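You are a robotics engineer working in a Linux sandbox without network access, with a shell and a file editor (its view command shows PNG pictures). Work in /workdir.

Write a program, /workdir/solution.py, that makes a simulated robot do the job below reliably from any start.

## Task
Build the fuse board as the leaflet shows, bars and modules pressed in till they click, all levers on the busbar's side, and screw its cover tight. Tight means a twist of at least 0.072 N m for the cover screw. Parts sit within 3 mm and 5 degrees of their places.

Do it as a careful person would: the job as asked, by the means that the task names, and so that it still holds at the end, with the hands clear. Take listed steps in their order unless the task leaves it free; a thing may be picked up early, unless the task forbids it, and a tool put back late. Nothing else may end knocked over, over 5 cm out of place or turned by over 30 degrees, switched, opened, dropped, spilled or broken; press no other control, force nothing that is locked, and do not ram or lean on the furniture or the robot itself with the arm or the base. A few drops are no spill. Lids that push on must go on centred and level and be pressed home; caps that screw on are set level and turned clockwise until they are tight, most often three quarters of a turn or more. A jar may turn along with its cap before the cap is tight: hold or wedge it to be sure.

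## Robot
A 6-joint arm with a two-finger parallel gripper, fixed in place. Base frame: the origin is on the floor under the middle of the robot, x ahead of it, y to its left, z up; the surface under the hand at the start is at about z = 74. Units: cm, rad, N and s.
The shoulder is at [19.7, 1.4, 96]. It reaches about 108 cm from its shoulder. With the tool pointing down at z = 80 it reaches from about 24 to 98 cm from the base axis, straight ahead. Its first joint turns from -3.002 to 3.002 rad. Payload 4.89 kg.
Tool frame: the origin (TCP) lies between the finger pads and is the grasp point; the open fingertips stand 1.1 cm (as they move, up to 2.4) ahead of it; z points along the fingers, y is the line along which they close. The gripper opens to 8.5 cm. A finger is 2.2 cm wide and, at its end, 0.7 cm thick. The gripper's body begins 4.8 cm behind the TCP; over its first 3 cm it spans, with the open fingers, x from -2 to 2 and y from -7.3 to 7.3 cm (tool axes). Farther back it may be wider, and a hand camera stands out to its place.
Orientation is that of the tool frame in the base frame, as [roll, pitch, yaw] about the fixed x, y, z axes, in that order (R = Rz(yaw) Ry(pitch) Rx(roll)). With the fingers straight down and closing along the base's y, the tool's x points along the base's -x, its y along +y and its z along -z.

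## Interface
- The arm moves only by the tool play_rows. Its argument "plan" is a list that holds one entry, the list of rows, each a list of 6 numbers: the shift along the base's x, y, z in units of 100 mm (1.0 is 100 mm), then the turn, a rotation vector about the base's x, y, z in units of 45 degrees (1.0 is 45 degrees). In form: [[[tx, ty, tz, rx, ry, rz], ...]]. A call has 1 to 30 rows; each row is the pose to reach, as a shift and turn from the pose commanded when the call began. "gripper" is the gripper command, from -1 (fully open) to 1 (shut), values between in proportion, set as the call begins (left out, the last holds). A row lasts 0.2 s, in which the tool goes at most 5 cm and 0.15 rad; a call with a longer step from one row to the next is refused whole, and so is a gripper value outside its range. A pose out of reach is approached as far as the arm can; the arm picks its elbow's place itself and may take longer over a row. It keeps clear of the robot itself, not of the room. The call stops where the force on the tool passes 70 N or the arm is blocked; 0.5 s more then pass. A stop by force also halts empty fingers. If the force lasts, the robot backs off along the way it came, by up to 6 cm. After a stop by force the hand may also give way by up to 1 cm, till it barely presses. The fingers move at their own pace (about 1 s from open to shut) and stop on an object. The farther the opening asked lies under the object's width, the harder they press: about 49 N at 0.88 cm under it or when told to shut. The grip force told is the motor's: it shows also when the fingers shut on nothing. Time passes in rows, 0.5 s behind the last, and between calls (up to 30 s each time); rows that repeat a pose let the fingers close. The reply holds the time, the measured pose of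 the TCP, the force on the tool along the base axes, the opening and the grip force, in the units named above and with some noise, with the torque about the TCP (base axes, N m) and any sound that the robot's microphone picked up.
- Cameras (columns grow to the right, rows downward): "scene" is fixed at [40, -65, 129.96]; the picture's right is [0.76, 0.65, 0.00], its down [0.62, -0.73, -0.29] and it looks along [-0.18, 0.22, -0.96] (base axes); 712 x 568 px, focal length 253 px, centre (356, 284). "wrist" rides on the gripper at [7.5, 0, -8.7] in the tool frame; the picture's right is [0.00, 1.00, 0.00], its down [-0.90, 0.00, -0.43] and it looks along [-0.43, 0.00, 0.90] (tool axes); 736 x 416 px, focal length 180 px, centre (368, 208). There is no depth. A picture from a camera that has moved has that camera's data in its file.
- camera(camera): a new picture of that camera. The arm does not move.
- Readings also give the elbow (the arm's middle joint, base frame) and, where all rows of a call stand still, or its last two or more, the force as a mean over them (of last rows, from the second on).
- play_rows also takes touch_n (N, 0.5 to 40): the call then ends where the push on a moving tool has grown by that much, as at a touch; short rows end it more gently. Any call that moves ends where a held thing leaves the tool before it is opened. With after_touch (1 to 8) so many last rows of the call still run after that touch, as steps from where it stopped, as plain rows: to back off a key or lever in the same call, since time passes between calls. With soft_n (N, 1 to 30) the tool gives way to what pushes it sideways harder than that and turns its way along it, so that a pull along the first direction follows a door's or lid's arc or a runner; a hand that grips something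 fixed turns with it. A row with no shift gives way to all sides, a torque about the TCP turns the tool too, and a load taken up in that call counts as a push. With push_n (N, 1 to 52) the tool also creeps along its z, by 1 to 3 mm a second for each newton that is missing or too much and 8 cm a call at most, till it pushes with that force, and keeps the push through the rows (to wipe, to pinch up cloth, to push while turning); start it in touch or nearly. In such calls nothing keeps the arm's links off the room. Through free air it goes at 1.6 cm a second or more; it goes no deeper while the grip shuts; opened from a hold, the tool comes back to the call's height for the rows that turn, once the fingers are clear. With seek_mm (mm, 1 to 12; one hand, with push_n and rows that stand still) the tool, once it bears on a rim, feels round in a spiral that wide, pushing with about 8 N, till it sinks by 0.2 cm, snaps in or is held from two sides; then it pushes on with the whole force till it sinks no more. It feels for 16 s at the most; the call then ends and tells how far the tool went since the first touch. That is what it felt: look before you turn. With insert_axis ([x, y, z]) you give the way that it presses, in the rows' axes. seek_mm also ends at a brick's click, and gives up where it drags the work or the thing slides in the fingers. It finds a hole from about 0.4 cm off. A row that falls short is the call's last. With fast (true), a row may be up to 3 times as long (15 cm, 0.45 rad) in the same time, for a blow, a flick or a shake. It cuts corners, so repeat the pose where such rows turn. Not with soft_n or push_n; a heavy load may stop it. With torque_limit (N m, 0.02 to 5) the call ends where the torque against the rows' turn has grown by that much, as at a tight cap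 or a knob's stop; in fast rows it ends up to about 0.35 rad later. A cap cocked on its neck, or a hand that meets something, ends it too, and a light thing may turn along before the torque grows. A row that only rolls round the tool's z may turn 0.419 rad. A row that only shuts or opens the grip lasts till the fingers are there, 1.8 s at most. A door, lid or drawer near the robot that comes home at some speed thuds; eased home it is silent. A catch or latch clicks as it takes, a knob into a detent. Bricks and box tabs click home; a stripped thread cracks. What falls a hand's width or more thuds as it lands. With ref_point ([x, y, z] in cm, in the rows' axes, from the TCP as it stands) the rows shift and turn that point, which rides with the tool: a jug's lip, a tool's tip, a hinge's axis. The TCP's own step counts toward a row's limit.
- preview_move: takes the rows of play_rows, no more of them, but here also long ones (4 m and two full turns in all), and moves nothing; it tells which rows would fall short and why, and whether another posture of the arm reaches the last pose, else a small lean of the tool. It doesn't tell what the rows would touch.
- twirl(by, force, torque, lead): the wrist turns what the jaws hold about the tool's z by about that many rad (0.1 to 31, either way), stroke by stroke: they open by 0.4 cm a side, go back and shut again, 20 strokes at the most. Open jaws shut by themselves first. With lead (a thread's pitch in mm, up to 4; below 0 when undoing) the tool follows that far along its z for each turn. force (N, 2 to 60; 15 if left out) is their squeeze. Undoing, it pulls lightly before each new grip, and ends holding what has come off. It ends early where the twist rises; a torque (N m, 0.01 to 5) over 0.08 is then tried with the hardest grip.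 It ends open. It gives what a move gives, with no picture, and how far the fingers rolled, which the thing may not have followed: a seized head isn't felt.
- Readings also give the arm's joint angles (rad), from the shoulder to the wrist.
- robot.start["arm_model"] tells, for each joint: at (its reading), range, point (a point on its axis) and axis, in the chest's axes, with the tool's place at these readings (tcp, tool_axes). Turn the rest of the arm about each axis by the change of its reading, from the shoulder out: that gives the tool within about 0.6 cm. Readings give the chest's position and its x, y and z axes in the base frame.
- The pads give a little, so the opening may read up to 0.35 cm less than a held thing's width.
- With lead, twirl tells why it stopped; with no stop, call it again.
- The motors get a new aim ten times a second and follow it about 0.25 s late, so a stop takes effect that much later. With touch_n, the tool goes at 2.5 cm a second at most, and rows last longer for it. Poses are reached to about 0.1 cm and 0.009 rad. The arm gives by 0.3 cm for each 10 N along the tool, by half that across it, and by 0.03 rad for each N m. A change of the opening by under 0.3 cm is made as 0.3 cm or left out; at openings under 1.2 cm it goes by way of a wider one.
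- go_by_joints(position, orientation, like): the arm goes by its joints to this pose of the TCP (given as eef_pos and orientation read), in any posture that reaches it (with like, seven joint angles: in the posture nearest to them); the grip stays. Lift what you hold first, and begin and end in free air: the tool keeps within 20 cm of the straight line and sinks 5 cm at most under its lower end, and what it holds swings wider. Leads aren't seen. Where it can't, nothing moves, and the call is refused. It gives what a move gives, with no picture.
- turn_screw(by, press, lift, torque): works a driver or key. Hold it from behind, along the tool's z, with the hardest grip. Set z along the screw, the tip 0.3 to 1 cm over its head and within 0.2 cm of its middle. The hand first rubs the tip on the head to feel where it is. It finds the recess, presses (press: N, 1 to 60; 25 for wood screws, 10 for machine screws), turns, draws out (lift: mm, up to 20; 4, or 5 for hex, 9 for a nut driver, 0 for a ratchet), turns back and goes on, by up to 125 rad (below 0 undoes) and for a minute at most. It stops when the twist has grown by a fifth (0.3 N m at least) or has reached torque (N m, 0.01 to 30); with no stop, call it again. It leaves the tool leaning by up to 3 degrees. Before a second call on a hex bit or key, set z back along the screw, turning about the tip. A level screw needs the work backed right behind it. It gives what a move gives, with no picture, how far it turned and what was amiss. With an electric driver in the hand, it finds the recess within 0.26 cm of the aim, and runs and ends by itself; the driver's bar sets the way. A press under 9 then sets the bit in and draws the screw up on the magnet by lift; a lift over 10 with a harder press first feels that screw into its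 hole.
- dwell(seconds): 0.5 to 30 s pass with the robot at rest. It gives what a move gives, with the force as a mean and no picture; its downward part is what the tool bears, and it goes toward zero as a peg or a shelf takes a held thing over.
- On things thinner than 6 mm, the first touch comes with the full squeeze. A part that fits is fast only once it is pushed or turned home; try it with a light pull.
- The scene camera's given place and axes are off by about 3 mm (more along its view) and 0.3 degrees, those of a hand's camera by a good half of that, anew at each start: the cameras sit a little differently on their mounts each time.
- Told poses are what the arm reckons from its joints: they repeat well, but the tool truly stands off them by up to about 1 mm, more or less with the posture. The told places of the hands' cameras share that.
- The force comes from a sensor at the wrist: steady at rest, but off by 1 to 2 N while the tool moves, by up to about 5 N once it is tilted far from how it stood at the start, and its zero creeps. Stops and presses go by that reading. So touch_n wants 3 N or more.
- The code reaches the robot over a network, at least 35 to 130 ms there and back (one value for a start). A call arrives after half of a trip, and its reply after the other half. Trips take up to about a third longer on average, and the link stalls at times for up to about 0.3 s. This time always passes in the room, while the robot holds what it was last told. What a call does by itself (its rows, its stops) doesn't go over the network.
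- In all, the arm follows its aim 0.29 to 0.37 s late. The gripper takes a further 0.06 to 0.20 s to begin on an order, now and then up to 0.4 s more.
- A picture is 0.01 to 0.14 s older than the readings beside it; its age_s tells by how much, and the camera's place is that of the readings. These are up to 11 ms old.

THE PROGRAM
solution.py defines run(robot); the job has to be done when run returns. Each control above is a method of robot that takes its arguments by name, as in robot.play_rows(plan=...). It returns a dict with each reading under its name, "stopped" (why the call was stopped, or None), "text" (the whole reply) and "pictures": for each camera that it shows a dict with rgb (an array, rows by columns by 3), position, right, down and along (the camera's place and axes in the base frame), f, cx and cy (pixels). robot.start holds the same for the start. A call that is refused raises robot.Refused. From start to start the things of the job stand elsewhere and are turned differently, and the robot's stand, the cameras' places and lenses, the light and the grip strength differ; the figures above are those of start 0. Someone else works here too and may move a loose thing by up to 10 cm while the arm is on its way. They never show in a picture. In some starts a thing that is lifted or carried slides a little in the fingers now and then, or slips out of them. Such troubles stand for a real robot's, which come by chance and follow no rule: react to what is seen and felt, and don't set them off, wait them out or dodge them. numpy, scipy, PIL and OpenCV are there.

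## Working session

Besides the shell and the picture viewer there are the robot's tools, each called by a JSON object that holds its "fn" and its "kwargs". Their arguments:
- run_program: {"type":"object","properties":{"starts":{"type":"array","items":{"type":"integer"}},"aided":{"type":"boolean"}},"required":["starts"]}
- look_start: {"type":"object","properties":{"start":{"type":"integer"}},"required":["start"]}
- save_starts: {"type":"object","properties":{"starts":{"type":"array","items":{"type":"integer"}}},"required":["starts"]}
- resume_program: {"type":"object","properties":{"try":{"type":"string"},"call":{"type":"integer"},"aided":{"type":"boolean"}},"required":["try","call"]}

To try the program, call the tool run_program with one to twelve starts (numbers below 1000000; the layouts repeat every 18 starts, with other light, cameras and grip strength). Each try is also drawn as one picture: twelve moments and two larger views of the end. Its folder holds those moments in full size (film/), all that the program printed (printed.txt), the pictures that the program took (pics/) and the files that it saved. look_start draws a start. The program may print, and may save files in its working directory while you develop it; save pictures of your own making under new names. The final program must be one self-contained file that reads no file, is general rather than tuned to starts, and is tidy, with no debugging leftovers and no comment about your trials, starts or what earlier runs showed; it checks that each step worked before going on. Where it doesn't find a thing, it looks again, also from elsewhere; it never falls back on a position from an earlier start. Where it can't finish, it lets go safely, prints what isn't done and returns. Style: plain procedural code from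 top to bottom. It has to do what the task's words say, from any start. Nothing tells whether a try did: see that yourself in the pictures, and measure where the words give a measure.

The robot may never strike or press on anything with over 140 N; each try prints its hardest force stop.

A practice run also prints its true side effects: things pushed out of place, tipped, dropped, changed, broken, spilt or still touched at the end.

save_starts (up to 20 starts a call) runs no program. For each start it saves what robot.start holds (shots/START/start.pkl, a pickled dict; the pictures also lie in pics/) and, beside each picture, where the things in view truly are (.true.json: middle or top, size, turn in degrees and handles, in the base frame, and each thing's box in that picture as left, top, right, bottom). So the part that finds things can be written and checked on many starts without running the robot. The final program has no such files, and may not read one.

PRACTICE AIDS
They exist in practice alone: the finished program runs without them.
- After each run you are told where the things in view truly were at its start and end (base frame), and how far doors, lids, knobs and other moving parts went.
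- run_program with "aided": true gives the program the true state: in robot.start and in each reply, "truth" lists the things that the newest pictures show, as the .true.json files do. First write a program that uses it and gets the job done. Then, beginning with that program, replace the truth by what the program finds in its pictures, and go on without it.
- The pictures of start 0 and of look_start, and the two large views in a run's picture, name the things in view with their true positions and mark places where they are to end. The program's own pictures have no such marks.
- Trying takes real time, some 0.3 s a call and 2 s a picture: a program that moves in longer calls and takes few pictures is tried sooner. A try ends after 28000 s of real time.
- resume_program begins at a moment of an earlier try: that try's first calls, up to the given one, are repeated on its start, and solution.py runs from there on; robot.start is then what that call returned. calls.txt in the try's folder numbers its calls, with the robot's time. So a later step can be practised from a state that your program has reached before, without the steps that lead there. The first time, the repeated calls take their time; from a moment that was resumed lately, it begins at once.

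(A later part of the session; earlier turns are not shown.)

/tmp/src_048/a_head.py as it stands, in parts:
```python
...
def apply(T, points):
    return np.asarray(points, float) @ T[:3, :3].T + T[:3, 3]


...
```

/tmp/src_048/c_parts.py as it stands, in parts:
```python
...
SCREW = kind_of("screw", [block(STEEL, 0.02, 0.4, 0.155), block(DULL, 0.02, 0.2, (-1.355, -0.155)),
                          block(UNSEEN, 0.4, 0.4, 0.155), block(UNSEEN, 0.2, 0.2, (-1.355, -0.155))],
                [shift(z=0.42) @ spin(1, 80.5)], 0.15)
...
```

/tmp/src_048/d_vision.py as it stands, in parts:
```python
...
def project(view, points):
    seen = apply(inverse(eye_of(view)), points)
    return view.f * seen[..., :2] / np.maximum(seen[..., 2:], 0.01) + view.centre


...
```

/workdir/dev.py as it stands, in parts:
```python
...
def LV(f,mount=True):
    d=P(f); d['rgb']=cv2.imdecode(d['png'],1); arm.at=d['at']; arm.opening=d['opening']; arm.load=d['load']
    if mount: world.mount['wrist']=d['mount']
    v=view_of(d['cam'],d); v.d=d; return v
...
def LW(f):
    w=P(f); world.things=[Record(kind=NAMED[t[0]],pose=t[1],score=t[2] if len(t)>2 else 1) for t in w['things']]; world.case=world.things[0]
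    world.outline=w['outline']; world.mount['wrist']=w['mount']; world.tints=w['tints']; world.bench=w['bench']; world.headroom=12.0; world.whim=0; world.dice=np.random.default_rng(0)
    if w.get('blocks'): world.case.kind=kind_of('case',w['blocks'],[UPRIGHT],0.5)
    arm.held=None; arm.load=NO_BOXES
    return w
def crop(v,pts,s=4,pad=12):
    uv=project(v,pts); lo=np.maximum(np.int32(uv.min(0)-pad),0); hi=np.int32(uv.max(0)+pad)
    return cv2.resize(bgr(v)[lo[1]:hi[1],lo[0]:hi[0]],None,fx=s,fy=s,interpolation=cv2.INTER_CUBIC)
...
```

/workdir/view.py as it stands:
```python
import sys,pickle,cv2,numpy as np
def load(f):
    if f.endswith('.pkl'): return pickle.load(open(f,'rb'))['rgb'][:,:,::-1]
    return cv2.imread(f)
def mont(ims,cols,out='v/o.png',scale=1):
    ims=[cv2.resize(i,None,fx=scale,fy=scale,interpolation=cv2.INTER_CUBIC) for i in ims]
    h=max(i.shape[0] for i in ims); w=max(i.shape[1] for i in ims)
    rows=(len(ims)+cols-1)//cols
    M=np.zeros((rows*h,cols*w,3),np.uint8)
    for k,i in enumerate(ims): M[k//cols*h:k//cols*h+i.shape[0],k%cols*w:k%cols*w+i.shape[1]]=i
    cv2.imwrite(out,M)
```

```bash
cd /workdir; ./lg 048_start136 1030 1145 170; grep -n "def screw_in" -A32 src/d_vision.py; grep -n "def look_at" -A22 src/*.py
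```

```text
1035 touch 0.26 over aim; z 2.36 F [-0.2 0.4 1.3]
1038 pick screw w 0.88 grip 33.1
1041 grip [0.43] view 180 changed [0. 0. 0.] 0.0 
1044 touch 0.55 over aim; z 2.45 F [0. 0.3 1.5]
1051 confirm screw True view 181 [ 29.44 -62.42 74.42] yaw -132.0 up [-0.99 0. 0.17] 
1051 plan screw last True w 0.8 back [-0.28 -0. 0.96] open 2.4/1.4 to [ 52.41 -59.51 82.7 ] yaw -15.5 up [0. 0. 1.] q [-1.2 0.7 1.5 2.4 1.3 -0.9]
1054 refit screw True 0.43 view 182 moved [0. 0.] 0.0 
1060 touch 0.3 over aim; z 2.01 F [-1.4 -3.1 2.2]
1064 pick TROUBLE the fingers missed the screw
1064 set_screw TROUBLE the fingers missed the screw
1065 recover done
1067 album 1 True [0.83, 0.83] view 183 moved [-0.02 0.05] 0.1 err [-0.07 0.15 0. ] tyaw -135.0 tilt 0
1071 touch 0.41 over aim; z 10.06 F [-0.5 0.5 1.2]
1075 touch 0.41 over aim; z 10.06 F [-0.1 0.5 0.9]
1077 head_height 0.00
1079 confirm screw True view 184 [ 29.46 -61.9 74.42] yaw -156.0 up [-0.99 0. 0.17] 
1079 plan screw last True w 0.8 back [-0.28 -0. 0.96] open 2.4/1.4 to [ 52.4 -59.47 82.7 ] yaw -0.4 up [0. 0. 1.] q [-1.2 0.7 1.5 2.3 1.3 -1.2]
1082 refit screw True 0.83 view 185 moved [0. 0.] 0.0 
1088 touch 0.29 over aim; z 2.0 F [-1.2 -3.6 1.4]
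1092 pick TROUBLE the fingers missed the screw
1092 set_screw TROUBLE the fingers missed the screw
1093 recover done
1095 album 1 True [0.81, 0.81] view 186 moved [-0.02 -0.02] 0.0 err [-0.09 0.12 0. ] tyaw -135.0 tilt 0
1099 touch 0.42 over aim; z 10.07 F [-0.2 0.2 1.2]
1103 touch 0.4 over aim; z 10.05 F [-0.3 0.1 1.3]
1105 head_height -0.02
1107 confirm screw True view 187 [ 29.74 -61.5 74.42] yaw 168.0 up [-0.99 0. 0.17] 
1107 plan screw last True w 0.8 back [-0.28 -0. 0.96] open 2.4/1.4 to [ 52.38 -59.49 82.7 ] yaw -0.4 up [0. 0. 1.] q [-1.2 0.7 1.5 2.3 1.3 -1.2]
1111 refit screw True 0.81 view 188 moved [0. 0.] 0.0 
1117 touch 0.31 over aim; z 2.02 F [-0.6 -3.5 1.6]
1121 pick TROUBLE the fingers missed the screw
1121 set_screw TROUBLE the fingers missed the screw
1122 recover done
1125 album 1 True [0.83, 0.83] view 189 moved [ 0.02 -0.02] 0.0 err [-0.07 0.11 0. ] tyaw -135.0 tilt 0
1129 touch 0.41 over aim; z 10.06 F [0. 0.2 1.2]
1133 touch 0.41 over aim; z 10.06 F [-0.3 0.2 0.9]
1135 head_height 0.00
1137 confirm screw True view 190 [ 29.92 -61.5 74.42] yaw 160.0 up [-0.99 0. 0.17] 
1137 plan screw last True w 0.8 back [-0.28 -0. 0.96] open 2.4/1.4 to [ 52.4 -59.51 82.7 ] yaw 14.6 up [0. 0. 1.] q [-1.2 0.7 1.4 2.2 1.3 -1.4]
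1141 refit screw True 0.83 view 191 moved [0. 0.] 0.0 
285:def screw_in(view, place, others):
286-    """The pose of a screw that lies near a place, from its outline against the wood; None if no outline there is a screw's.
287-    Unlike a smear of paint, a screw has a dull shank."""
288-    low, grain, fits = place[:2] - 3.6, 0.04, []
289-    steel, dull = (plan_view([view], colour, np.r_[low, world.bench + 0.33], (180, 180), grain) for colour in (STEEL, DULL))
290-    for yaw in range(0, 360, 4):
291-        x, y = np.moveaxis((np.indices((61, 61)).T - 30) * grain @ spin(2, yaw)[:2, :2], -1, 0)
292-        off = np.minimum(0.36 * (np.hypot((x - 0.5) / 0.34, y / 0.42) - 1), np.maximum(abs(x + 0.2) - 0.56, abs(y) - 0.23))
293-        inside = ramp(off, 0.04, -0.04)
294-        inside, shank, ring = (part / part.sum() for part in (inside, inside * (x < 0.1), (1 - inside) * ramp(off, 0.24, 0.16)))
295-        scores = cv2.filter2D(steel, -1, inside - ring / 2) + cv2.filter2D(dull, -1, (shank - ring) / 2)
296-        _, score, _, cell = cv2.minMaxLoc(scores[30:-30, 30:-30])
297-        fits.append((score, low + grain * np.add(cell, 30), yaw))
298-    for score, middle, yaw in sorted(fits, key=lambda f: -f[0]):
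299-        clear = np.isinf(first_hit(np.r_[middle, world.bench], UP[None], others[others[:, 2] < world.bench + 8], 0.5)[0][0])
300-        if score > 0.88 and clear and cv2.pointPolygonTest(world.outline, tuple(middle), False) > 0:
301-            return shift(*middle, world.bench) @ spin(2, yaw) @ SCREW.rests[0]
302-    return None
303-
304-
305-def likeness(kind, T, views, others=NO_BOXES):
306-    """How well the colours in the views bear out that the thing is at T."""
307-    groups = pattern(kind, pose(T[:3, :3]))
308-    members = np.concatenate([[k] * len(group) for k, group in enumerate(groups)]).astype(int)
309-    points, colours = np.vstack(groups)[:, :3] + T[:3, 3], np.int32(np.vstack(groups)[:, 3])
310-    shade, weights = np.zeros((2, len(points)))
311-    for view in views:
312-        pixels = project(view, points)
313-        weight = sample(view.weight, pixels)[:, 0] * in_sight(view, points + 0.05 * UP, np.vstack([moved(T, kind.boxes), others]))
314-        for colour in set(colours):
315-            shade += (colours == colour) * weight * sample(view.shades[colour], pixels)[:, 0] / 255
316-        weights += weight
317-    shade, weights = (np.bincount(members, values, len(groups)) for values in (shade, weights))
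src/e_world.py:52:def look_at(place, away, rolls=(0, 60, -60, 120, -120)):
src/e_world.py-53-    """A view of a place from as straight above as may be; after a trouble, from a little aside."""
src/e_world.py-54-    side, least = (world.dice.uniform(-90, 90), 9) if world.whim else (0, 0)
src/e_world.py-55-    return look_from(vantage(place, away + more, lean, side * (lean == least), roll)
src/e_world.py-56-                     for lean in (least, 12, 24, 36) for more in (0, 5) for roll in rolls)
src/e_world.py-57-
src/e_world.py-58-
src/e_world.py-59-def bench_outline(views):
src/e_world.py-60-    """The rectangle of the bench's size with the most wood just inside its front and side edges, and the least just outside them."""
src/e_world.py-61-    length, depth, half, fits = 120, 70, 130, []
src/e_world.py-62-    wood = np.sqrt(plan_view(views, WARMTH, np.r_[arm.base[:2] - half, world.bench], (2 * half, 2 * half), 1.0))
src/e_world.py-63-    for yaw in np.arange(-100, 100, 0.5):
src/e_world.py-64-        frame = spin(2, yaw) @ shift(15, -half)
src/e_world.py-65-        turned = cv2.warpAffine(wood, (shift(half, half) @ frame)[:2, [0, 1, 3]], (100, 2 * half), flags=cv2.WARP_INVERSE_MAP | cv2.INTER_LINEAR)
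src/e_world.py-66-        front, side = (cv2.boxFilter(cv2.Sobel(turned, -1, *way, ksize=5), -1, size, anchor=(0, 0), normalize=False)
src/e_world.py-67-                       for way, size in (((1, 0), (1, length)), ((0, 1), (30, 1))))
src/e_world.py-68-        score = (front + side)[:-length] - side[length:]
src/e_world.py-69-        y, x = np.unravel_index(score.argmax(), score.shape)
src/e_world.py-70-        fits.append((score.max(), pose(place=arm.base) @ frame @ shift(x, y)))
src/e_world.py-71-    corners = apply(max(fits, key=lambda f: f[0])[1], [(0, 0, 0), (depth, 0, 0), (depth, length, 0), (0, length, 0)])
src/e_world.py-72-    return np.float32(corners[:, :2])
src/e_world.py-73-
src/e_world.py-74-
```

```bash
cd /workdir; cat > t90.py <<'E'
from dev import *
ims=[]
for dr,views in (('runs/048_start136',[181,184,187,190]),('runs/048_start140',[156,159,162,172])):
    dr=glob.glob(dr+'*')[0]
    st=sorted(glob.glob(dr+'/state_*')); LW(st[-1])
    for n in views:
        v=LV(f'{dr}/view_{n:03d}.pkl'); v2=LV(f'{dr}/view_{n+1:03d}.pkl')
        Ts=[T for k,T in v2.d['things'] if k=='screw']
        c=v2.d['at'][:3,3]; T=min(Ts,key=lambda T:np.linalg.norm(T[:2,3]-c[:2]))
        pts=apply(T,[(0,0,0),(0,0,-1.355)])
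        im=crop(v,pts,8,12); uv=project(v,pts); lo=np.maximum(np.int32(uv.min(0)-12),0)
        for u,col in zip(uv,((0,0,255),(255,0,0))): cv2.circle(im,tuple(np.int32((u-lo+.5)*8)),3,col,-1)
        ims.append(cv2.resize(im,(260,260)))
        print(n,T[:3,3].round(2),v.position.round(1) if hasattr(v,'position') else '')
cv2.imwrite('v/o.png',np.vstack([np.hstack(ims[:4]),np.hstack(ims[4:])]))
E
python t90.py
```

```text
181 [ 29.44 -62.42  74.42] 
184 [ 29.46 -61.9   74.42] 
187 [ 29.74 -61.5   74.42] 
190 [ 29.92 -61.5   74.42] 
156 [ 33.62 -56.56  74.42] 
159 [ 33.4  -55.85  74.42] 
162 [ 35.46 -55.58  74.42] 
172 [ 33.66 -56.6   74.42] 
```

View /workdir/v/o.png

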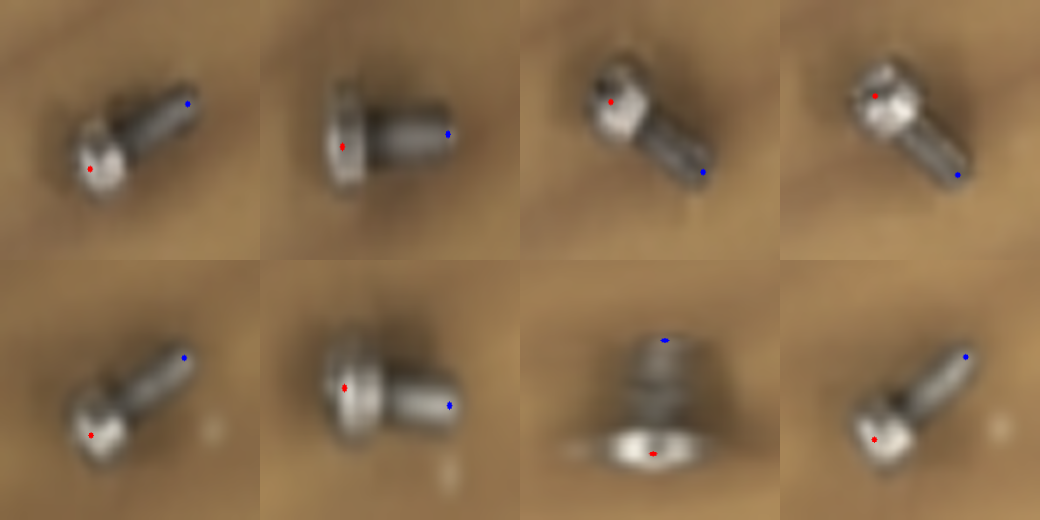

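```bash
cd /workdir; for d in runs/04[4-8]*; do [ -f $d/log.txt ] || continue; sed 's/  */ /g' $d/log.txt | awk -v d=$(basename $d) '/pick .*screw w/ {s=""; on=1} on && / tap / {s=s" "$3} on && /seat (screw|TROUBLE)/ {print d, s, "|", $0; on=0} /head_height/ {if (!on) printf "      head %s\n", $3}' ; done | cut -c1-190 | paste -sd' ' | sed 's/ \(04[0-9]_\)/\n\1/g' | sed 's/  */ /g' | cut -c1-200; python - <<'E'
from dev import *
print(SCREW.rests[0].round(3))
E
```

```text
044_start54 0.11 0.12 -0.28 | 1129 seat screw h -0.28 off [-0.11 0.09] head 0.90
044_start54 -0.34 | 1201 seat screw h -0.34 off [-0.04 0.01] head 0.90 head 0.39 head 0.88
045_start110 -0.17 | 958 seat screw h -0.17 off [0.04 0.04] head 0.90
045_start110 TROUBLE | 1027 seat TROUBLE the screw slipped out of the fingers head 0.86 head 0.40 head 0.38
045_start114 -0.28 | 1015 seat screw h -0.28 off [-0.03 0.02] head 0.85
045_start114 -0.02 -0.02 -0.04 0.28 0.28 -0.37 | 1101 seat screw h -0.37 off [-0.08 0.01] head 0.87 head 0.38 head 0.39
045_start117 -0.34 | 1679 seat screw h -0.34 off [ 0.07 -0.07] head 0.87
045_start117 -0.46 | 1750 seat screw h -0.46 off [-0.04 -0. ] head 0.91 head 0.41 head 0.39
046_start120 0.16 TROUBLE | 1256 seat TROUBLE the screw slipped out of the fingers head 0.87 head 0.00
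046_start120 0.08 0.41 0.38 -0.30 | 1435 seat screw h -0.30 off [ 0.07 -0.04] head 0.87 head 0.41 head 0.41
046_start121 -0.40 | 918 seat screw h -0.40 off [-0.07 0.01] head 0.90
046_start121 0.07 -0.34 | 991 seat screw h -0.34 off [-0.08 -0.08] head 0.91 head 0.42 head 0.39
046_start122 -0.37 | 946 seat screw h -0.37 off [-0.07 -0.05] head 0.90 head 0.01 head -0.01 head -0.02 head 0.00 head -0.02 head 0.02
046_start123 -0.25 | 1001 seat screw h -0.25 off [-0.03 0.01] head 0.85
046_start123 -0.33 | 1070 seat screw h -0.33 off [ 0. -0.09] head 0.90 head 0.84 head 0.85 head 0.87 head 0.87 head 0.39 head 0.40
046_start124 -0.42 | 1110 seat screw h -0.42 off [-0. -0.02] head 0.72
046_start124 -0.38 | 1179 seat screw h -0.38 off [ 0.04 -0.06] head 0.90 head 0.39 head 0.39
046_start125 -0.02 -0.05 -0.04 -0.01 -0.03 -0.31 | 1112 seat screw h -0.31 off [-0.1 -0.03] head 0.87 head 0.00 head -0.01 head 0.01 head 0.00 head 0.03 head 0.02
046_start127 0.14 0.14 TROUBLE | 953 seat TROUBLE the screw slipped out of the fingers head 0.89
046_start127 -0.01 -0.39 | 1039 seat screw h -0.39 off [-0.05 -0.06] head 0.86 head 0.40 head 0.41
046_start129 0.14 TROUBLE | 1436 seat TROUBLE the screw slipped out of the fingers head 0.88 head -0.01 head 0.00 head 0.00 head 0.01 head 0.00 head -0.01
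046_start131 -0.25 | 1074 seat screw h -0.25 off [0.04 0.04] head 0.88
046_start131 -0.20 | 1118 seat screw h -0.20 off [-0.03 0.03] head 0.88 head 0.40 head 0.41
046_start133 -0.34 | 889 seat screw h -0.34 off [-0.05 -0.07] head 0.87
046_start133 -0.37 | 957 seat screw h -0.37 off [-0.02 -0.07] head 0.86 head 0.41 head 0.39
048_start126 -0.26 | 1054 seat screw h -0.26 off [ 0.02 -0.01] head 0.86
048_start126 -0.22 | 1127 seat screw h -0.22 off [-0.02 0.04] head 0.88 head 0.38 head 0.38
048_start128 -0.15 | 1049 seat screw h -0.15 off [ 0.04 -0. ] head 0.88
048_start128 TROUBLE | 1119 seat TROUBLE the screw slipped out of the fingers head 0.89 head 0.41
048_start130 0.36 0.42 0.40 0.42 -0.29 | 1286 seat screw h -0.29 off [0.01 0.07] head 0.87
048_start130 0.16 0.46 0.44 0.18 -0.17 | 1427 seat screw h -0.17 off [0.04 0.15] head 0.85 head 0.87 head 0.86 head 0.85 head 0.87 head 0.86 head 0.86 head 0.88 head 0.85 head 0.48 head 0.86 head 0.47
048_start132 -0.34 | 952 seat screw h -0.34 off [0.03 0.07] head 0.88
048_start132 0.10 0.11 -0.35 | 1027 seat screw h -0.35 off [-0.03 0.06] head 0.88 head 0.38 head 0.38
048_start134 TROUBLE | 933 seat TROUBLE the screw slipped out of the fingers head 0.87 head 0.00 head 0.04
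048_start134 TROUBLE | 1197 seat TROUBLE the screw slipped out of the fingers head 0.87 head 0.36 head 0.40
048_start135 -0.28 | 942 seat screw h -0.28 off [0.01 0.04] head 0.87
048_start135 -0.32 | 1054 seat screw h -0.32 off [0.03 0.02] head 0.91 head 0.37 head 0.41
048_start140 0.16 -0.29 | 990 seat screw h -0.29 off [-0.03 -0.14] head 0.87
048_start143 0.07 0.36 0.06 0.35 0.05 0.05 0.07 0.37 0.03 0.34 0.31 0.34 0.06 0.35 0.05 0.36 -0.38 | 1356 seat screw h -0.38 off [0.1 0.24] head 0.86
048_start143 0.05 0.02 0.04 0.05 -0.35 | 1438 seat screw h -0.35 off [0.02 0.06] head 0.86 head 0.35 head 0.38
048_start147 -0.27 | 1067 seat screw h -0.27 off [0.07 0.05] head 0.86
048_start147 TROUBLE | 1137 seat TROUBLE the screw slipped out of the fingers head 0.89 head 0.39 head 0.39
[[ 0.165  0.     0.986  0.592]
 [ 0.     1.     0.     0.   ]
 [-0.986  0.     0.165  0.42 ]
 [ 0.     0.     0.     1.   ]]
```

```bash
cd /workdir; ./lg 048_start147 1122 1150; ./lg 048_start134 915 945;  ./lg 046_start127 935 960; sed -n '1130,1140p' runs/048_start147*/calls.txt | cut -c1-260
```

```text
1122 refit screw True 0.66 view 184 moved [0. 0.] 0.0 
1128 touch 0.35 over aim; z 2.06 F [ 0.8 -3. -0.5]
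1131 pick screw w 0.89 grip 25.6
1133 grip [] view 185 changed [0. 0. 0.] 0.0 
1133 refit case True 0.57 view 185 moved [ 0.06 -0.03] 0.0 err [0.19 0.03 0. ] tyaw -137.0 tilt 0
1137 tap TROUBLE the screw slipped out of the fingers
1137 seat TROUBLE the screw slipped out of the fingers
1137 set_screw TROUBLE the screw slipped out of the fingers
 917 refit screw True 0.74 view 160 moved [0. 0.] 0.0 
 923 touch 0.31 over aim; z 2.02 F [ 2.3 -0.5 1.3]
 926 pick screw w 0.88 grip 36.4
 929 grip [] view 161 changed [0. 0. 0.] 0.0 
 929 refit case True 0.62 view 161 moved [-0.03 0.03] 0.0 err [-0.04 0.1 0. ] tyaw -138.0 tilt 0
 933 tap TROUBLE the screw slipped out of the fingers
 933 seat TROUBLE the screw slipped out of the fingers
 933 set_screw TROUBLE the screw slipped out of the fingers
 937 touch 0.36 over aim; z 2.07 F [-1.2 0.1 -3.1]
 940 pick screw w 0.86 grip 26.7
 943 grip [] view 162 changed [0. 0. 0.] 0.0 
 943 refit case True 0.47 view 162 moved [0.02 0. ] 0.0 err [-0.02 0.11 -0. ] tyaw 145.0 tilt 0
 947 tap 0.14 at [11.65 -0.02 8.84] F [ 0.2 0.5 -2.7]
 950 tap 0.14 at [11.67 -0.15 8.84] F [ 0. 0.3 -2.7]
 953 tap TROUBLE the screw slipped out of the fingers
 953 seat TROUBLE the screw slipped out of the fingers
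 953 set_screw TROUBLE the screw slipped out of the fingers
1130 2397.8 s play_rows
1131 2404.5 s play_rows
1132 2404.6 s camera
1133 2405.9 s play_rows
1134 2408.2 s play_rows
1135 2409.3 s play_rows
1136 2413.7 s play_rows
1137 2414.8 s play_rows
1138 2416.5 s play_rows
1139 2418.2 s play_rows
1140 2419.3 s play_rows
```

```bash
cd /workdir; cat src/i_screw.py; ./lg 048_start128 1130 9999 190 | grep -v "touch" | head -90
```

```text
# ---------------------------------------------------------------- driving the screws

TIGHT = 0.072


def driver_pivot():
    """The point between the pads that the held screwdriver's axis passes through, in the tool frame."""
    return np.array([0, 0, fingertip(arm.width) - 0.9])


def hold_driver(tip, length):
    """Notes that the held screwdriver points at a place in the tool frame, and how far its tip is from the pivot."""
    back = unit(driver_pivot() - tip)
    x = unit(np.cross(arm.grip[:3, 1], back))
    hold(arm.held, pose(np.column_stack([x, np.cross(back, x), back]), driver_pivot() - length * back))


def driver_length():
    return np.linalg.norm(arm.grip[:3, 3] - driver_pivot())


def driver_lean():
    return np.degrees(np.arctan2(-arm.grip[0, 2], -arm.grip[2, 2]))


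def see_tip(view):
    """Corrects the screwdriver's grip from the end of its shaft, a thin dark line before the pale cover."""
    left, top = np.int32(project(view, apply(arm.at, arm.grip[:3, 3]))) - (20, 22)
    light = cv2.resize(view.rgb[top:top + 38, left:left + 41].mean(2), None, fx=4, fy=4, interpolation=cv2.INTER_CUBIC)
    dark = 1 - light / cv2.morphologyEx(light, cv2.MORPH_CLOSE, np.ones((1, 33)))
    middle = 48 + gaussian_filter1d(dark[-32:].sum(0), 4)[48:-48].argmax()
    dark *= (abs(np.arange(dark.shape[1]) - middle) < 14) & (dark > 0.08)
    labels = cv2.connectedComponents(np.uint8(dark > 0))[1]
    shaft = dark * (labels == np.bincount(labels.ravel(), dark.ravel()).argmax())
    rows = np.flatnonzero(shaft.any(1))
    if len(rows) < 16 or rows[0] == 0:
        raise Trouble("the screwdriver's tip was not seen")
    end = np.argmax(shaft.max(1) > 0.5 * shaft[rows[0]:rows[0] + 14].max())
    column = np.average(np.arange(shaft.shape[1]), weights=shaft[end:end + 14].sum(0))
    eye = inverse(arm.at) @ eye_of(view)
    way, off = unit(rays(view, left + (column - 1.5) / 4, top + (end - 1.5) / 4) @ arm.at[:3, :3]), eye[:3, 3] - driver_pivot()
    far = np.sqrt((way @ off) ** 2 - off @ off + driver_length() ** 2) - way @ off
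    hold_driver(eye[:3, 3] + far * way, driver_length())


def over_cover(x, y, height):
    """The tool pose that holds the screwdriver upright so high over a spot of the cover, with the camera on the robot's side."""
    tip = apply(world.case.pose, (x, y, COVER_TOP + height))
    turn = tool_down(tip, heading(arm.base - tip))[:3, :3]
    turn = Rotation.align_vectors(UP, turn @ arm.grip[:3, 2])[0].as_matrix() @ turn
    return pose(turn, tip - turn @ arm.grip[:3, 3])


def stand_on_cover():
    """Sets the screwdriver upright on the plain half of the cover, and so finds where its tip is."""
    check_hold()
    settle(over_cover(0, 6.8, 3))
    view = look()
    see_tip(view)
    if not refit(world.case, view):
        raise Trouble("the case is no longer where it was seen")
    T = over_cover(0, 6.8, 0)
    settle(raised(T, 2.5))
    if not feel(raised(T, -2), 4, 0.15):
        raise Trouble("the screwdriver did not meet the cover")
    hold_driver(arm.grip[:3, 3], driver_length() + height_over(T))


def swivel(lean):
    """Lets the screwdriver turn between the loosened fingers, its tip on the cover, till it leans so many degrees off the tool's axis."""
    if distance(arm.aim, over_cover(0, 6.8, 3)) > 14:
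        travel(over_cover(0, 6.8, 3))
    for _ in range(4):
        stand_on_cover()
        turn, pivot = driver_lean() - lean, pose(place=driver_pivot())
        if abs(turn) < 1.2:
            break
        set_opening(arm.opening - 0.28, 3)
        glide(raised(arm.aim, -0.55), 0.3)
        start, upright = arm.aim, arm.at @ arm.grip
        play([start @ pivot @ spin(1, a) @ inverse(pivot) for a in np.linspace(0, turn, 3 + int(abs(turn) / 2))])
        set_opening(0, 3)
        hold_driver(apply(inverse(arm.at), upright[:3, 3]), driver_length())
        glide(raised(arm.aim, 2), 0.5)
    glide(raised(arm.aim, 2), 0.5)


def drive(x):
    """Turns one screw till it is tight, with its head down on the cover. Where the tip finds no hold, takes aim anew."""
    for miss in TAPS[:5]:
        swivel(0)
        T, beside = along_case(over_cover(x, 0, 0), *miss), over_cover(x, 5, 2.5)
        glide(beside)
        glide(raised(T, 2.5), 1.0)
        height = 0.45
        for _ in range(12):
            settle(raised(T, height + 0.95))
            note(arm.robot.turn_screw(by=60, press=10, lift=4, torque=3 * TIGHT))
            arm.aim, height, length = arm.at, height_over(T), driver_length()
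            stuck, idle = "twist" in str(arm.reply["stopped"]), arm.reply["turned"] < 0.5
            check_hold()
            glide(raised(arm.aim, 0.95), 0.5)
            if stuck or idle or height < -0.35:
                break
        glide(raised(T, 2.5), 1.0)
        glide(beside, 1.0)
        stand_on_cover()
        heights = height, height - (driver_length() - length)
        glide(raised(arm.aim, 2.5), 0.5)
        if max(heights) < -0.3:
            raise Trouble("the screwdriver found no screw in the hole")
        if stuck and min(heights) < 0.35:
            return
    raise Trouble("a screw did not get tight")


def tighten(loose):
    """Takes the screwdriver up, turns it in line with the tool, and drives home the screws that the list names."""
    locate(world.case)
    if astray(thing_of(DRIVER)):
        rescue(thing_of(DRIVER))
    for step in loose if world.whim else []:
        set_screw(step)
    if loose:
        fetch(thing_of(DRIVER), [world.case.pose @ shift(0, 6.8, COVER_TOP + 3) @ spin(2, turn) for turn in range(0, 360, 15)], True)
        while loose:
            drive(loose[0].site[0, 3])
            del loose[0]
        set_back()
        locate(world.case)
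    loose += [step for step in STEPS[-2:] if not 0.15 < head_height(step) < 0.48]
    if loose:
        raise Trouble("a screw's head is not down on the cover")


def put_back():
    """Brings the screwdriver to where it lay at first."""
    driver = thing_of(DRIVER)
    locate(driver)
    for _ in range(3):
        if np.linalg.norm(middle_of(driver) - apply(world.home, DRIVER.middle)) < 2.5 and degrees_between(driver.pose, world.home) < 15:
            return
        transfer = fetch(driver, [world.home], False)
        put(transfer.place, transfer.release)
        locate(driver)
    raise Trouble("the screwdriver does not stay in its place")
1133 album 4 True [0.57, 0.57] view 204 moved [0. 0.] 0.1 err [ 0.03 -0. 0. ] tyaw -133.0 tilt 0
1133 any 1 screw case 4 score 0.21 [-11.4 -0.6 8.4] tilt 18 
1133 find_again screw True astray True [-11.4 -0.6 8.4] tilt 18
1133 recover done
1135 album 1 True [0.55, 0.55] view 205 moved [-0.03 0.01] 0.0 err [0.01 0.01 0. ] tyaw -133.0 tilt 0
1146 head_height 0.89
1146 set_screw DONE screw t 2460 real 2183 cpu 136 mem 527
1155 album 4 True [0.56, 0.56] view 209 moved [ 0.02 -0.01] 0.0 err [0.03 0. 0. ] tyaw -133.0 tilt 0
1157 album 1 True [0.62, 0.62] view 210 moved [-0.03 -0. ] 0.0 err [ 0. -0. 0.] tyaw -133.0 tilt 0
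1159 confirm screwdriver True view 211 [ 74.2 -11.34 74.54] yaw 39.8 up [-1. 0. 0.05] 
1159 plan screwdriver last False w 3.26 back [-1. 0. 0.] open 4.9/4.9 to [ 48.31 -48.69 74.54] yaw -135.0 up [-1. 0. 0.05] q [-1.3 0.7 1.6 2.4 1.6 1.1]
1162 refit screwdriver True 0.55 view 212 moved [ 0.02 -0.03] 0.1 
1169 pick screwdriver w 3.32 grip 43.4
1172 grip [0.58, 0.55] view 213 changed [0. 0. 0.] 0.0 
1182 confirm screwdriver True view 214 [ 48.13 -48.63 74.54] yaw -134.8 up [-1. 0. 0.05] 
1182 plan screwdriver last True w 3.26 back [-0.52 0. 0.86] open 4.9/4.9 to [ 68.91 -43.2 84.7 ] yaw -27.6 up [0. 0. 1.] q [-0.8 0.4 1.6 2.5 1.4 -0.3]
1185 refit screwdriver True 0.44 view 215 moved [ 0.08 -0.08] 0.1 
1193 pick screwdriver w 3.37 grip 48.2
1197 see_tip tip [ 8.52e+00 -1.00e-02 1.58e+01] lean 30.7 len 16.69 w 3.37 view 216
1197 refit case True 0.42 view 216 moved [-0.02 0.02] 0.0 err [-0.01 0.02 0. ] tyaw -133.0 tilt 0
1199 stand_on_cover tip [ 8.570e+00 -1.000e-02 1.588e+01] lean 30.7 len 16.79 w 3.37 view 216
1206 see_tip tip [ 0.04 -0.2 18.23] lean 0.1 len 16.79 w 3.23 view 217
1206 refit case True 0.6 view 217 moved [ 0.01 -0.04] 0.1 err [-0.01 -0.02 0. ] tyaw -133.0 tilt 0
1208 stand_on_cover tip [ 0.04 -0.2 17.99] lean 0.1 len 16.54 w 3.23 view 217
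1209 swivel tip [ 0.04 -0.2 17.99] lean 0.1 len 16.54 w 3.23 view 217
1213 screw turned 8.779 twist -0.03 tip [11.63 -0.3 8.94] None real 2449
1218 screw turned 9.303 twist 0.00 tip [11.61 -0.23 9.18] None real 2557
1222 screw turned 14.224 twist 0.00 tip [11.63 -0.22 9.43] None real 2681
1225 . [ 55.7 -47.32 100.85] F [ 0.1 -0.3 0. ] w 3.19 the twist has grown []
1225 screw turned 2.251 twist -0.21 tip [11.59 0.09 8.87] the twist has grown real 2735
1231 see_tip tip [ 0.46 -0.11 17.98] lean 1.6 len 16.54 w 3.19 view 218
1231 refit case True 0.58 view 218 moved [0.03 0.04] 0.0 err [0.02 0.02 0. ] tyaw -133.0 tilt 0
1235 stand_on_cover tip [ 0.49 -0.11 19.09] lean 1.6 len 17.65 w 3.19 view 218
1236 drive done
1240 see_tip tip [ 0.2 -0.12 19.1 ] lean 0.7 len 17.65 w 3.19 view 219
1240 refit case True 0.59 view 219 moved [-0.01 -0.02] 0.0 err [ 0.01 -0.01 0. ] tyaw -133.0 tilt 0
1244 stand_on_cover tip [ 0.2 -0.12 19.08] lean 0.7 len 17.63 w 3.19 view 219
1245 swivel tip [ 0.2 -0.12 19.08] lean 0.7 len 17.63 w 3.19 view 219
1249 screw turned 16.022 twist 0.01 tip [-11.75 -0.11 8.6 ] None real 2875
1254 screw turned 8.779 twist -0.01 tip [-11.67 0.02 9.04] None real 2976
1258 screw turned 9.32 twist -0.01 tip [-11.61 0.02 9.2 ] None real 3074
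1261 screw turned 0.541 twist -0.03 tip [-11.61 0.05 9.2 ] None real 3171
1266 . [ 71.5 -29.93 101.77] F [0.3 0.3 0.5] w 3.19 the twist has grown []
1266 screw turned 1.641 twist -0.01 tip [-11.62 -0.16 8.69] the twist has grown real 3220
1269 stand_on_cover TROUBLE the screwdriver slipped out of the fingers
1269 drive TROUBLE the screwdriver slipped out of the fingers
1269 tighten TROUBLE the screwdriver slipped out of the fingers
1283 album 4 True [0.52, 0.52] view 223 moved [ 0.02 -0.01] 0.0 err [ 0.03 -0.01 0. ] tyaw -133.0 tilt 0
1283 any 2 screwdriver case 4 score 0.07 [-18.6 -9.1 5.6] tilt 56 
1289 confirm screwdriver False view 226 [ 75.54 -33.33 84.15] yaw -25.3 up [-0. -0. 1.] 
1297 any 3 screwdriver bench 4 score 0.08 [-16.8 -10.3 7.4] tilt 44 
1325 confirm screwdriver False view 244 [ 75.54 -33.33 84.15] yaw -25.3 up [-0. -0. 1.] err [ 5.75 -14.12 14.1 ] tyaw 44.0 tilt 33
1388 seek_everywhere screwdriver False
1393 any 4 screwdriver bench 2 score 0.22 [21.4 30.6 9.5] tilt 150 
1393 find_again screwdriver True astray True [21.4 30.6 9.5] tilt 150
1393 recover done
1395 album 1 True [0.51, 0.51] view 279 moved [ 0.02 -0.02] 0.1 err [ 0.05 -0.03 0. ] tyaw -133.0 tilt 0
1404 pinch TROUBLE the fingers missed the screwdriver
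1404 rescue TROUBLE the fingers missed the screwdriver
1404 tighten TROUBLE the fingers missed the screwdriver
1405 recover done
1407 album 1 True [0.52, 0.52] view 280 moved [-0.04 0.05] 0.0 err [0.01 0.02 0. ] tyaw -133.0 tilt 0
1416 pinch TROUBLE the fingers missed the screwdriver
1416 rescue TROUBLE the fingers missed the screwdriver
1416 tighten TROUBLE the fingers missed the screwdriver
1417 recover done
1419 album 1 True [0.53, 0.53] view 281 moved [ 0.02 -0. ] 0.0 err [0.03 0.01 0. ] tyaw -133.0 tilt 0
1428 pinch TROUBLE the fingers missed the screwdriver
1428 rescue TROUBLE the fingers missed the screwdriver
1428 tighten TROUBLE the fingers missed the screwdriver
1429 recover done
1431 album 1 True [0.58, 0.58] view 282 moved [-0.01 -0.02] 0.0 err [ 0.02 -0. 0. ] tyaw -133.0 tilt 0
1440 pinch TROUBLE the fingers missed the screwdriver
1440 rescue TROUBLE the fingers missed the screwdriver
1440 tighten TROUBLE the fingers missed the screwdriver
1441 recover done
1443 album 1 True [0.54, 0.54] view 283 moved [-0.02 0.02] 0.0 err [-0. 0.01 0. ] tyaw -133.0 tilt 0
1452 pinch TROUBLE the fingers missed the screwdriver
1452 rescue TROUBLE the fingers missed the screwdriver
1452 tighten TROUBLE the fingers missed the screwdriver
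1453 recover done
1455 album 1 True [0.54, 0.54] view 284 moved [ 0.03 -0.03] 0.0 err [ 0.03 -0.02 0. ] tyaw -133.0 tilt 0
1461 nudge screwdriver cost 3.6 by [ 2.8 -2.8]
1461 rescue screwdriver done astray True
1463 album 1 True [0.6, 0.6] view 285 moved [-0.02 -0. ] 0.0 err [ 0.01 -0.02 0. ] tyaw -133.0 tilt 0
1474 head_height 0.41
1474 set_screw DONE screw t 3685 real 3747 cpu 307 mem 1181
1483 any 5 screwdriver bench 2 score 0.17 [21. 36.4 7.6] tilt 133 
1483 find_again screwdriver True astray True [21. 36.4 7.6] tilt 133
1491 pinch TROUBLE the fingers did not get down beside the screwdriver
```

```bash
cd /workdir; cat src/ee_stray.py
```

```text
# ---------------------------------------------------------------- finding things that have fallen

QUARTER_TURNS = Rotation.create_group("O").as_matrix()
SIGHT_LINES = np.array([unit(v) for v in np.indices((8, 8, 8)).reshape(3, -1).T - 3.5 if abs(v).max() > 3])
LOOKS_LIKE = {PALE: [PLAIN], STEEL: [PLAIN, STEEL], DULL: [PLAIN, STEEL], BRASS: [BRASS, WOOD, YELLOW, PLAIN], ORANGE: [ORANGE, RED]}
TONES = np.float32([[1, 0, 0.33], [-1, -1, 0.33], [0, 1, 0.33]])


def skin_of(kind, count=120):
    """Points on a thing's faces and on its edges, and how much each counts when the thing is seen along each of the sight lines."""
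    rounded, dice = kind in (SCREW, DRIVER), world.dice
    boxes = kind.bulk if rounded else kind.boxes[kind.boxes[:, 3:6].min(1) > 0.05]
    areas = np.repeat(boxes[:, 3:6].prod(1, keepdims=True) / boxes[:, 3:6], 2)
    faces = dice.choice(len(areas), 30 * count, p=areas / areas.sum())
    normals = AXES[faces // 2 % 3] * (faces % 2 * 2 - 1)[:, None]
    points = boxes[faces // 6, :3] + boxes[faces // 6, 3:6] * np.where(normals, normals, dice.uniform(-1, 1, normals.shape))
    bare = ~(abs((points + 0.01 * normals)[:, None] - boxes[:, :3]) < boxes[:, 3:6]).all(2).any(1)
    apart = np.linalg.norm(np.maximum(abs(points[:, None] - kind.boxes[:, :3]) - kind.boxes[:, 3:6] - 0.01, 0), axis=2)
    colours = kind.colours[::-1][apart[:, ::-1].argmin(1)]
    chance = bare / np.sqrt(np.bincount(colours)[colours])
    on, along = dice.choice(len(points), count, False, chance / chance.sum()), dice.permutation(len(kind.points))[:count]
    points, normals = np.vstack([points[on], kind.points[along]]), normals[on]
    shown = np.array([np.isinf(first_hit(points, np.tile(sight, (len(points), 1)), boxes, -0.03)[0]) for sight in SIGHT_LINES])
    if rounded:
        shown[:, count:] = True
        points[:, :2] *= abs(points[:, :2]).max(1, keepdims=True) / np.linalg.norm(points[:, :2], axis=1, keepdims=True)
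    counts = shown * np.c_[np.maximum(SIGHT_LINES @ normals.T, 0) * 4, np.full((len(SIGHT_LINES), len(along)), count / len(along) / (1 + rounded))]
    return Record(points=np.float32(points - kind.middle), colours=colours[on], axes=kind.ways[along].argmax(1), counts=np.float32(counts / count))


def depth_in(view, others):
    """For each pixel, how far off the bench and the known things are, and whether it is the bare bench that should show."""
    rows, columns = view.weight.shape
    eye, ways = eye_of(view)[:3, 3], rays(view, np.arange(0.5, columns, 2), np.arange(0.5, rows, 2)[:, None])
    depth, low = (eye[2] - world.bench) / np.maximum(-ways[..., 2], 0.01), arm.base[:2] - 150
    bare = sample(cv2.erode(footprints([world.outline], low, (300, 300), 1.0), None), (eye + depth[..., None] * ways)[..., :2] - low)
    for box in np.vstack([others, view.robot]):
        corners = apply(inverse(eye_of(view)), corners_of(box[None])[0])
        if corners[:, 2].max() > 1:
            pixels = (view.f * corners[:, :2] / np.maximum(corners[:, 2:], 0.5) + view.centre) / 2
            (left, top), (right, bottom) = np.int32(np.clip([pixels.min(0), pixels.max(0) + 2], 0, depth.shape[::-1]))
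            part = np.s_[top:bottom, left:right]
            far = first_hit(eye, ways[part].reshape(-1, 3), box[None])[0].reshape(depth[part].shape)
            depth[part] = np.minimum(depth[part], far)
            bare[part] &= np.isinf(far)
    depth, bare = (cv2.resize(image, (columns, rows), interpolation=cv2.INTER_NEAREST) for image in (np.float32(depth), cv2.erode(bare, None)))
    return np.pad(np.where(view.weight > 0, depth, -np.inf)[1:-1, 1:-1], 1, constant_values=-np.inf), bare


def edges_in(tones):
    """The strength of the edges in a picture, for each of eight directions."""
    across, down = (cv2.Sobel(tones, -1, *way) / 8 for way in ((1, 0), (0, 1)))
    xx, yy, xy = ((a * b).sum(2) for a, b in ((across, across), (down, down), (across, down)))
    strength, slant = np.sqrt(xx + yy), np.arctan2(2 * xy, xx - yy) / 2 + np.pi / 2
    return [strength * ramp(np.cos(2 * (slant - k * np.pi / 8)), 0.5, 0.85) for k in range(8)]


def clues_in(view, others, before=None):
    """What a view shows that isn't one of the known things, as areas and as edges. On the bare bench that is all but wood;
    elsewhere it is what has changed since an earlier view of the case, where a soft shadow counts for little."""
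    depth, bare = depth_in(view, others)
    tones = np.log(cv2.GaussianBlur(view.rgb, (0, 0), 0.6) + 12) @ TONES
    news, edges = np.where(bare, view.shades[NOT_WOOD] / np.float32(255), bool(before)), edges_in(tones)
    if before:
        lens = np.array([[view.f, 0, view.centre[0]], [0, view.f, view.centre[1]], [0, 0, 1]])
        now, then = (lens @ (inverse(eye_of(v)) @ raised(T, 5))[:3, [0, 1, 3]] for v, T in ((view, world.case.pose), (before, before.case)))
        old = cv2.warpPerspective(before.rgb, now @ np.linalg.inv(then), bare.shape[::-1], borderMode=cv2.BORDER_REPLICATE)
        old = np.log(cv2.GaussianBlur(old * np.median((view.rgb + 1) / (old + 1)), (0, 0), 0.6) + 12) @ TONES
        more, less = tones - cv2.dilate(old, None), cv2.erode(old, None) - tones
        edges = [edge - cv2.dilate(known, None) for edge, known in zip(edges, edges_in(old))]
        change = np.maximum.reduce([ramp(np.maximum(more, less)[..., :2].max(2), 0.05, 0.2), ramp(more[..., 2], 0.03, 0.15), ramp(less[..., 2], 0.08, 0.8)])
        news = news * change
    near = cv2.dilate(news, None, iterations=2) if not before else 1
    return Record(view=view, depth=depth, news=news, edges=[near * ramp(edge, 0.008, 0.04) for edge in edges])


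def pixels_of(view, seen):
    """Row and column of points given in the camera's frame; those outside the picture go to its rim."""
    rows, columns = view.weight.shape
    scale = np.float32(view.f) / np.maximum(seen[..., 2], 1)
    return (np.clip(np.int32(seen[..., 1] * scale + np.float32(view.centre[1] + 0.5)), 0, rows - 1),
            np.clip(np.int32(seen[..., 0] * scale + np.float32(view.centre[0] + 0.5)), 0, columns - 1))


def cast_votes(clue, skin, blur):
    """Sets out how much each pixel speaks for a face of each colour, and for an edge in each direction."""
    clue.votes = np.zeros((UNSEEN + 8, *clue.news.shape), np.float32)
    for colour in set(skin.colours):
        shades = [clue.view.shades[c] for c in LOOKS_LIKE.get(colour, [colour])]
        unnoticed = 0.4 if colour in (PALE, PLAIN) else 0.2
        clue.votes[colour] = (0.15 + 0.85 * np.max(shades, 0) / 255) * (unnoticed + (1 - unnoticed) * clue.news) - 0.5
    for k, edge in enumerate(clue.edges):
        clue.votes[UNSEEN + k] = 2.5 * np.minimum(cv2.GaussianBlur(edge, (0, 0), blur) * (1 + 0.4 * blur), 1) - 0.5


def merit(skin, turns, places, clues, filled):
    """For many poses of a thing at once, how much of its faces and edges the views bear out,
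    less what would stick in known things, and less if nothing is under it."""
    turns, places = np.float32(turns), np.float32(places)
    points = skin.points @ turns.transpose(0, 2, 1) + places[:, None]
    cells = np.clip(np.int32((points - filled.low) / filled.grain), 0, np.int32(filled.cells.shape) - 1)
    inside, borne = (filled.cells[cells[..., 0], cells[..., 1], np.maximum(cells[..., 2] - down, 0)] for down in (0, 3))
    total = -6.0 * inside.mean(1) - 0.12 * ~borne.any(1)
    for clue in clues:
        eye = np.float32(eye_of(clue.view))
        seen, middle, axes = (points - eye[:3, 3]) @ eye[:3, :3], (places - eye[:3, 3]) @ eye[:3, :3], eye[:3, :3].T @ turns
        ways = axes[:, :2] - middle[:, :2, None] / middle[:, 2:, None] * axes[:, 2:]
        slants = UNSEEN + np.int32(np.arctan2(ways[:, 1], ways[:, 0]) / np.pi * 8 + 8.5) % 8
        layers = np.hstack([np.tile(skin.colours, (len(turns), 1)), slants[:, skin.axes]])
        at, counts = pixels_of(clue.view, seen), skin.counts[(((eye[:3, 3] - places)[:, None] @ turns)[:, 0] @ SIGHT_LINES.T).argmax(1)]
        total += (counts * (seen[..., 2] < clue.depth[at] + 0.2) * clue.votes[(layers, *at)]).sum(1) / len(clues)
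    return total


def filled_cells(others, low, high, grain=0.2):
    """A grid between two corners that tells where the bench and the known things are."""
    cells = np.zeros(np.int32((high - low) / grain), bool)
    cells[:, :, :int((world.bench - low[2]) / grain)] = True
    for box, reach in zip(others, extent(others)):
        first, last = np.clip(np.int32((box[:3] + [-reach, reach + grain] - low) / grain), 0, cells.shape)
        spots = np.moveaxis(np.indices(last - first), 0, -1) * grain + low + (first + 0.5) * grain
        cells[first[0]:last[0], first[1]:last[1], first[2]:last[2]] |= (abs((spots - box[:3]) @ box[6:].reshape(3, 3)) < box[3:6] - 0.1).all(3)
    return Record(cells=cells, low=np.float32(low), grain=grain)


def likely_places(kind, clues, low, high, count):
    """Places between two corners, drawn by how clearly the views agree that something new is there."""
    places, total, seen_by = world.dice.uniform(low, high, (200000, 3)), 0, 1.0
    for clue in clues:
        seen = apply(inverse(eye_of(clue.view)), places)
        at = pixels_of(clue.view, seen)
        open_to_view = (seen[:, 2] > 1) & (seen[:, 2] < clue.depth[at])
        news = cv2.GaussianBlur(clue.news, (0, 0), min(0.25 * kind.radius, 1.2) * clue.view.f / 25)
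        total, seen_by = total + open_to_view * (np.log(0.05 + news[at]) + 3), seen_by + open_to_view
    chance = np.exp(5 * total / seen_by)
    return places[world.dice.choice(len(places), count, p=chance / chance.sum())]


def levelled(kind, turns):
    """The turns, those of a round thing rolled so that its y lies level."""
    if kind not in (SCREW, DRIVER):
        return turns
    y = np.cross(UP + 1e-4, turns[..., 2])
    y /= np.linalg.norm(y, axis=-1, keepdims=True)
    return np.stack([np.cross(y, turns[..., 2]), y, turns[..., 2]], -1)


def any_pose(kind, guess, clues, low, high, others):
    """The pose between two corners, turned any way, that suits the clues best, and its score.
    Many poses are bettered by ever smaller random steps; some start from straight under the guess."""
    dice, skin, views = world.dice, skin_of(kind), [clue.view for clue in clues]
    filled = filled_cells(others, low - (kind.radius, kind.radius, 0.6), high + kind.radius)
    turns, places = Rotation.random(8000, random_state=dice).as_matrix(), likely_places(kind, clues, low, high, 8000)
    turns[:2000], places[:2000, :2] = guess[:3, :3], apply(guess, kind.middle)[:2] + dice.normal(0, 0.7, (2000, 2))
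    places[:2000, 2] = dice.uniform(low[2], high[2], 2000)
    for count, rounds, size, blur in ((8000, 2, 1.0, 5), (2500, 8, 0.8, 4), (700, 25, 0.5, 3), (250, 50, 0.3, 2), (80, 60, 0.15, 1)):
        for clue in clues:
            cast_votes(clue, skin, blur)
        turns = levelled(kind, turns)
        scores = merit(skin, turns, places, clues, filled)
        best = np.argsort(-scores)[:count]
        turns, places, scores = turns[best], places[best], scores[best]
        if count < 1000:
            turns[-72:], places[-72:], scores[-72:] = np.tile(turns[0] @ QUARTER_TURNS, (3, 1, 1)), places[0], -np.inf
        for _ in range(rounds):
            steps = dice.normal(0, size, (count, 6)) * dice.random((count, 1)) * (dice.random((count, 6)) < 0.6)
            new_turns = levelled(kind, turns @ rotation_matrix(steps[:, 3:] * min(0.7, 4 / kind.radius)))
            new_places = np.clip(places + 0.3 * min(kind.radius, 6) * (turns @ steps[:, :3, None])[..., 0], low, high)
            new_scores = merit(skin, new_turns, new_places, clues, filled)
            better = new_scores > scores
            turns[better], places[better], scores[better] = new_turns[better], new_places[better], new_scores[better]
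    rated, tried = [], []
    for k in np.argsort(-scores):
        T = pose(turns[k], places[k]) @ pose(place=-kind.middle)
        if len(tried) < 8 and all(degrees_between(T, S) > 5 or distance(T, S) > 0.4 for S in tried):
            tried.append(T)
            T, share = (T, 0.5) if kind in (SCREW, DRIVER) else fit(kind, T, views, others, np.eye(6), (3.5, 2.5, 1.5, 1.5))
            rated.append((merit(skin, T[None, :3, :3], apply(T, [kind.middle]), clues, filled)[0], share, T))
    score, share, T = max(rated, key=lambda r: r[0] + r[1])
    return right_way_up(T, views, others) if kind is ENTRY else T, score * share


def views_round(place, away=30):
    """Views of a place from four sides."""
    views = [look_from(vantage(place, away + more, lean, side, roll + turn) @ shift(away / 10)
                       for lean in (20, 10) for more in (0, 5) for turn in (0, 40, -40))
             for side, roll in ((45, 45), (-135, 45), (135, -45), (-45, -45))]
    return [view for view in views if view]


def picture_case():
    """Keeps views of the case as it is now, to tell later what has fallen into it."""
    set_opening(FULL_OPENING)
    views = views_round(world.case.pose[:3, 3])
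    if not refit_case(views):
        locate(world.case)
        views = views_round(world.case.pose[:3, 3])
    for view in views:
        view.case = world.case.pose
    world.album = views


def is_twin(kind, T, views):
    """Whether the views show a module at T with the lever of another kind of the same shape."""
    points = apply(T, [(x, -0.96, 7.4) for x in (-0.4, 0, 0.4)])
    for twins in ({MAIN_SWITCH: RED, LEAKAGE_SWITCH: YELLOW}, {ORANGE_BREAKER: ORANGE, BLUE_BREAKER: BLUE, GREEN_BREAKER: GREEN}):
        if kind in twins:
            shades = {k: sum(sample(view.shades[colour], project(view, points)).mean() for view in views) for k, colour in twins.items()}
            return max(shades.values()) > shades[kind] + 80
    return False


def take_as_found(thing, T):
    """Notes that a thing lies at T, more exactly where that is one of its rests. A screw on the open bench is only
    believed if it stands on its head or a close look bears it out."""
    kind, height = thing.kind, apply(T, thing.kind.middle)[2] - world.bench
    rests = [rest for rest in kind.rests if abs(height - apply(rest, kind.middle)[2]) < 0.5]
    if any(kind is SCREW or np.allclose(abs(T[2, :3]), abs(rest[2, :3]), atol=0.14) for rest in rests) and confirm(thing, T):
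        return True
    if kind is SCREW and T[2, 2] > -0.9 and gap(moved(T, kind.bulk), obstacles(thing)) > 0.6:
        return False
    thing.pose = T
    return True


def seek_any_pose(thing, clues, low, high, least):
    """Looks for a thing, however it lies, between two corners of the bench. Returns whether it was found."""
    kind, others = thing.kind, obstacles(thing)
    for _ in range(4):
        T, score = any_pose(kind, thing.pose, clues, np.r_[low, world.bench], np.r_[high, world.bench + 12], others)
        if score <= least:
            break
        if not is_twin(kind, T, [clue.view for clue in clues]) and take_as_found(thing, T):
            return True
        others = np.vstack([others, moved(T, kind.bulk)])
    return False


def seek_in_case(thing, least=0.13):
    """Takes the kept views of the case once more, and looks for the thing in what has changed."""
    case = world.case
    set_opening(FULL_OPENING)
    for _ in range(2):
        known = case.pose
        pairs = [(look_from([known @ inverse(before.case) @ before.tool]), before) for before in world.album]
        pairs = [pair for pair in pairs if pair[0]]
        if not refit_case([view for view, _ in pairs]):
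            confirm(case, known) or seek_nearby(case)
        if distance(known, case.pose) < 0.3 and degrees_between(known, case.pose) < 1:
            break
    clues = [clues_in(view, obstacles(thing), before) for view, before in pairs]
    return bool(clues) and seek_any_pose(thing, clues, case.pose[:2, 3] - 22, case.pose[:2, 3] + 22, least)


def seek_on_bench(thing, place, least=0.13):
    """Looks from all sides for a thing that lies near a place in any way."""
    views = views_round(np.r_[place[:2], world.bench])
    mark_gone(views, np.r_[place[:2], world.bench])
    clues = [clues_in(view, obstacles(thing)) for view in views]
    return bool(clues) and seek_any_pose(thing, clues, place[:2] - 16, place[:2] + 16, least)


def seek_odd_spots(thing):
    """Looks closely at the spots where the last views of the whole bench show something that is not known."""
    clues, (low, high) = [clues_in(view, obstacles(thing)) for view in world.views[1:]], bench_bounds(0)
    places = likely_places(thing.kind, clues, np.r_[low, world.bench], np.r_[high, world.bench + 4], 400)
    for _ in range(4):
        if len(places):
            near = np.linalg.norm(places - places[:, None], axis=2) < 6
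            place = places[near[near.sum(1).argmax()]].mean(0)
            if seek_on_bench(thing, place):
                return True
            places = places[np.linalg.norm(places - place, axis=1) > 14]
    return False


def find_again(thing):
    """Looks ever more widely for a thing that is not where it was. It stays off the list of things if it isn't found."""
    forget(thing)
    place = middle_of(thing)
    by_case = (abs(apply(inverse(world.case.pose), place)[:2]) < (20, 17)).all()
    found = (by_case and seek_in_case(thing) or seek_nearby(thing) or seek_on_bench(thing, place) or not by_case and seek_in_case(thing)
             or seek_everywhere(thing) or seek_odd_spots(thing) or seek_in_case(thing, 0.05))
    world.things, world.views = world.things + [thing] * bool(found), []
    return found
```

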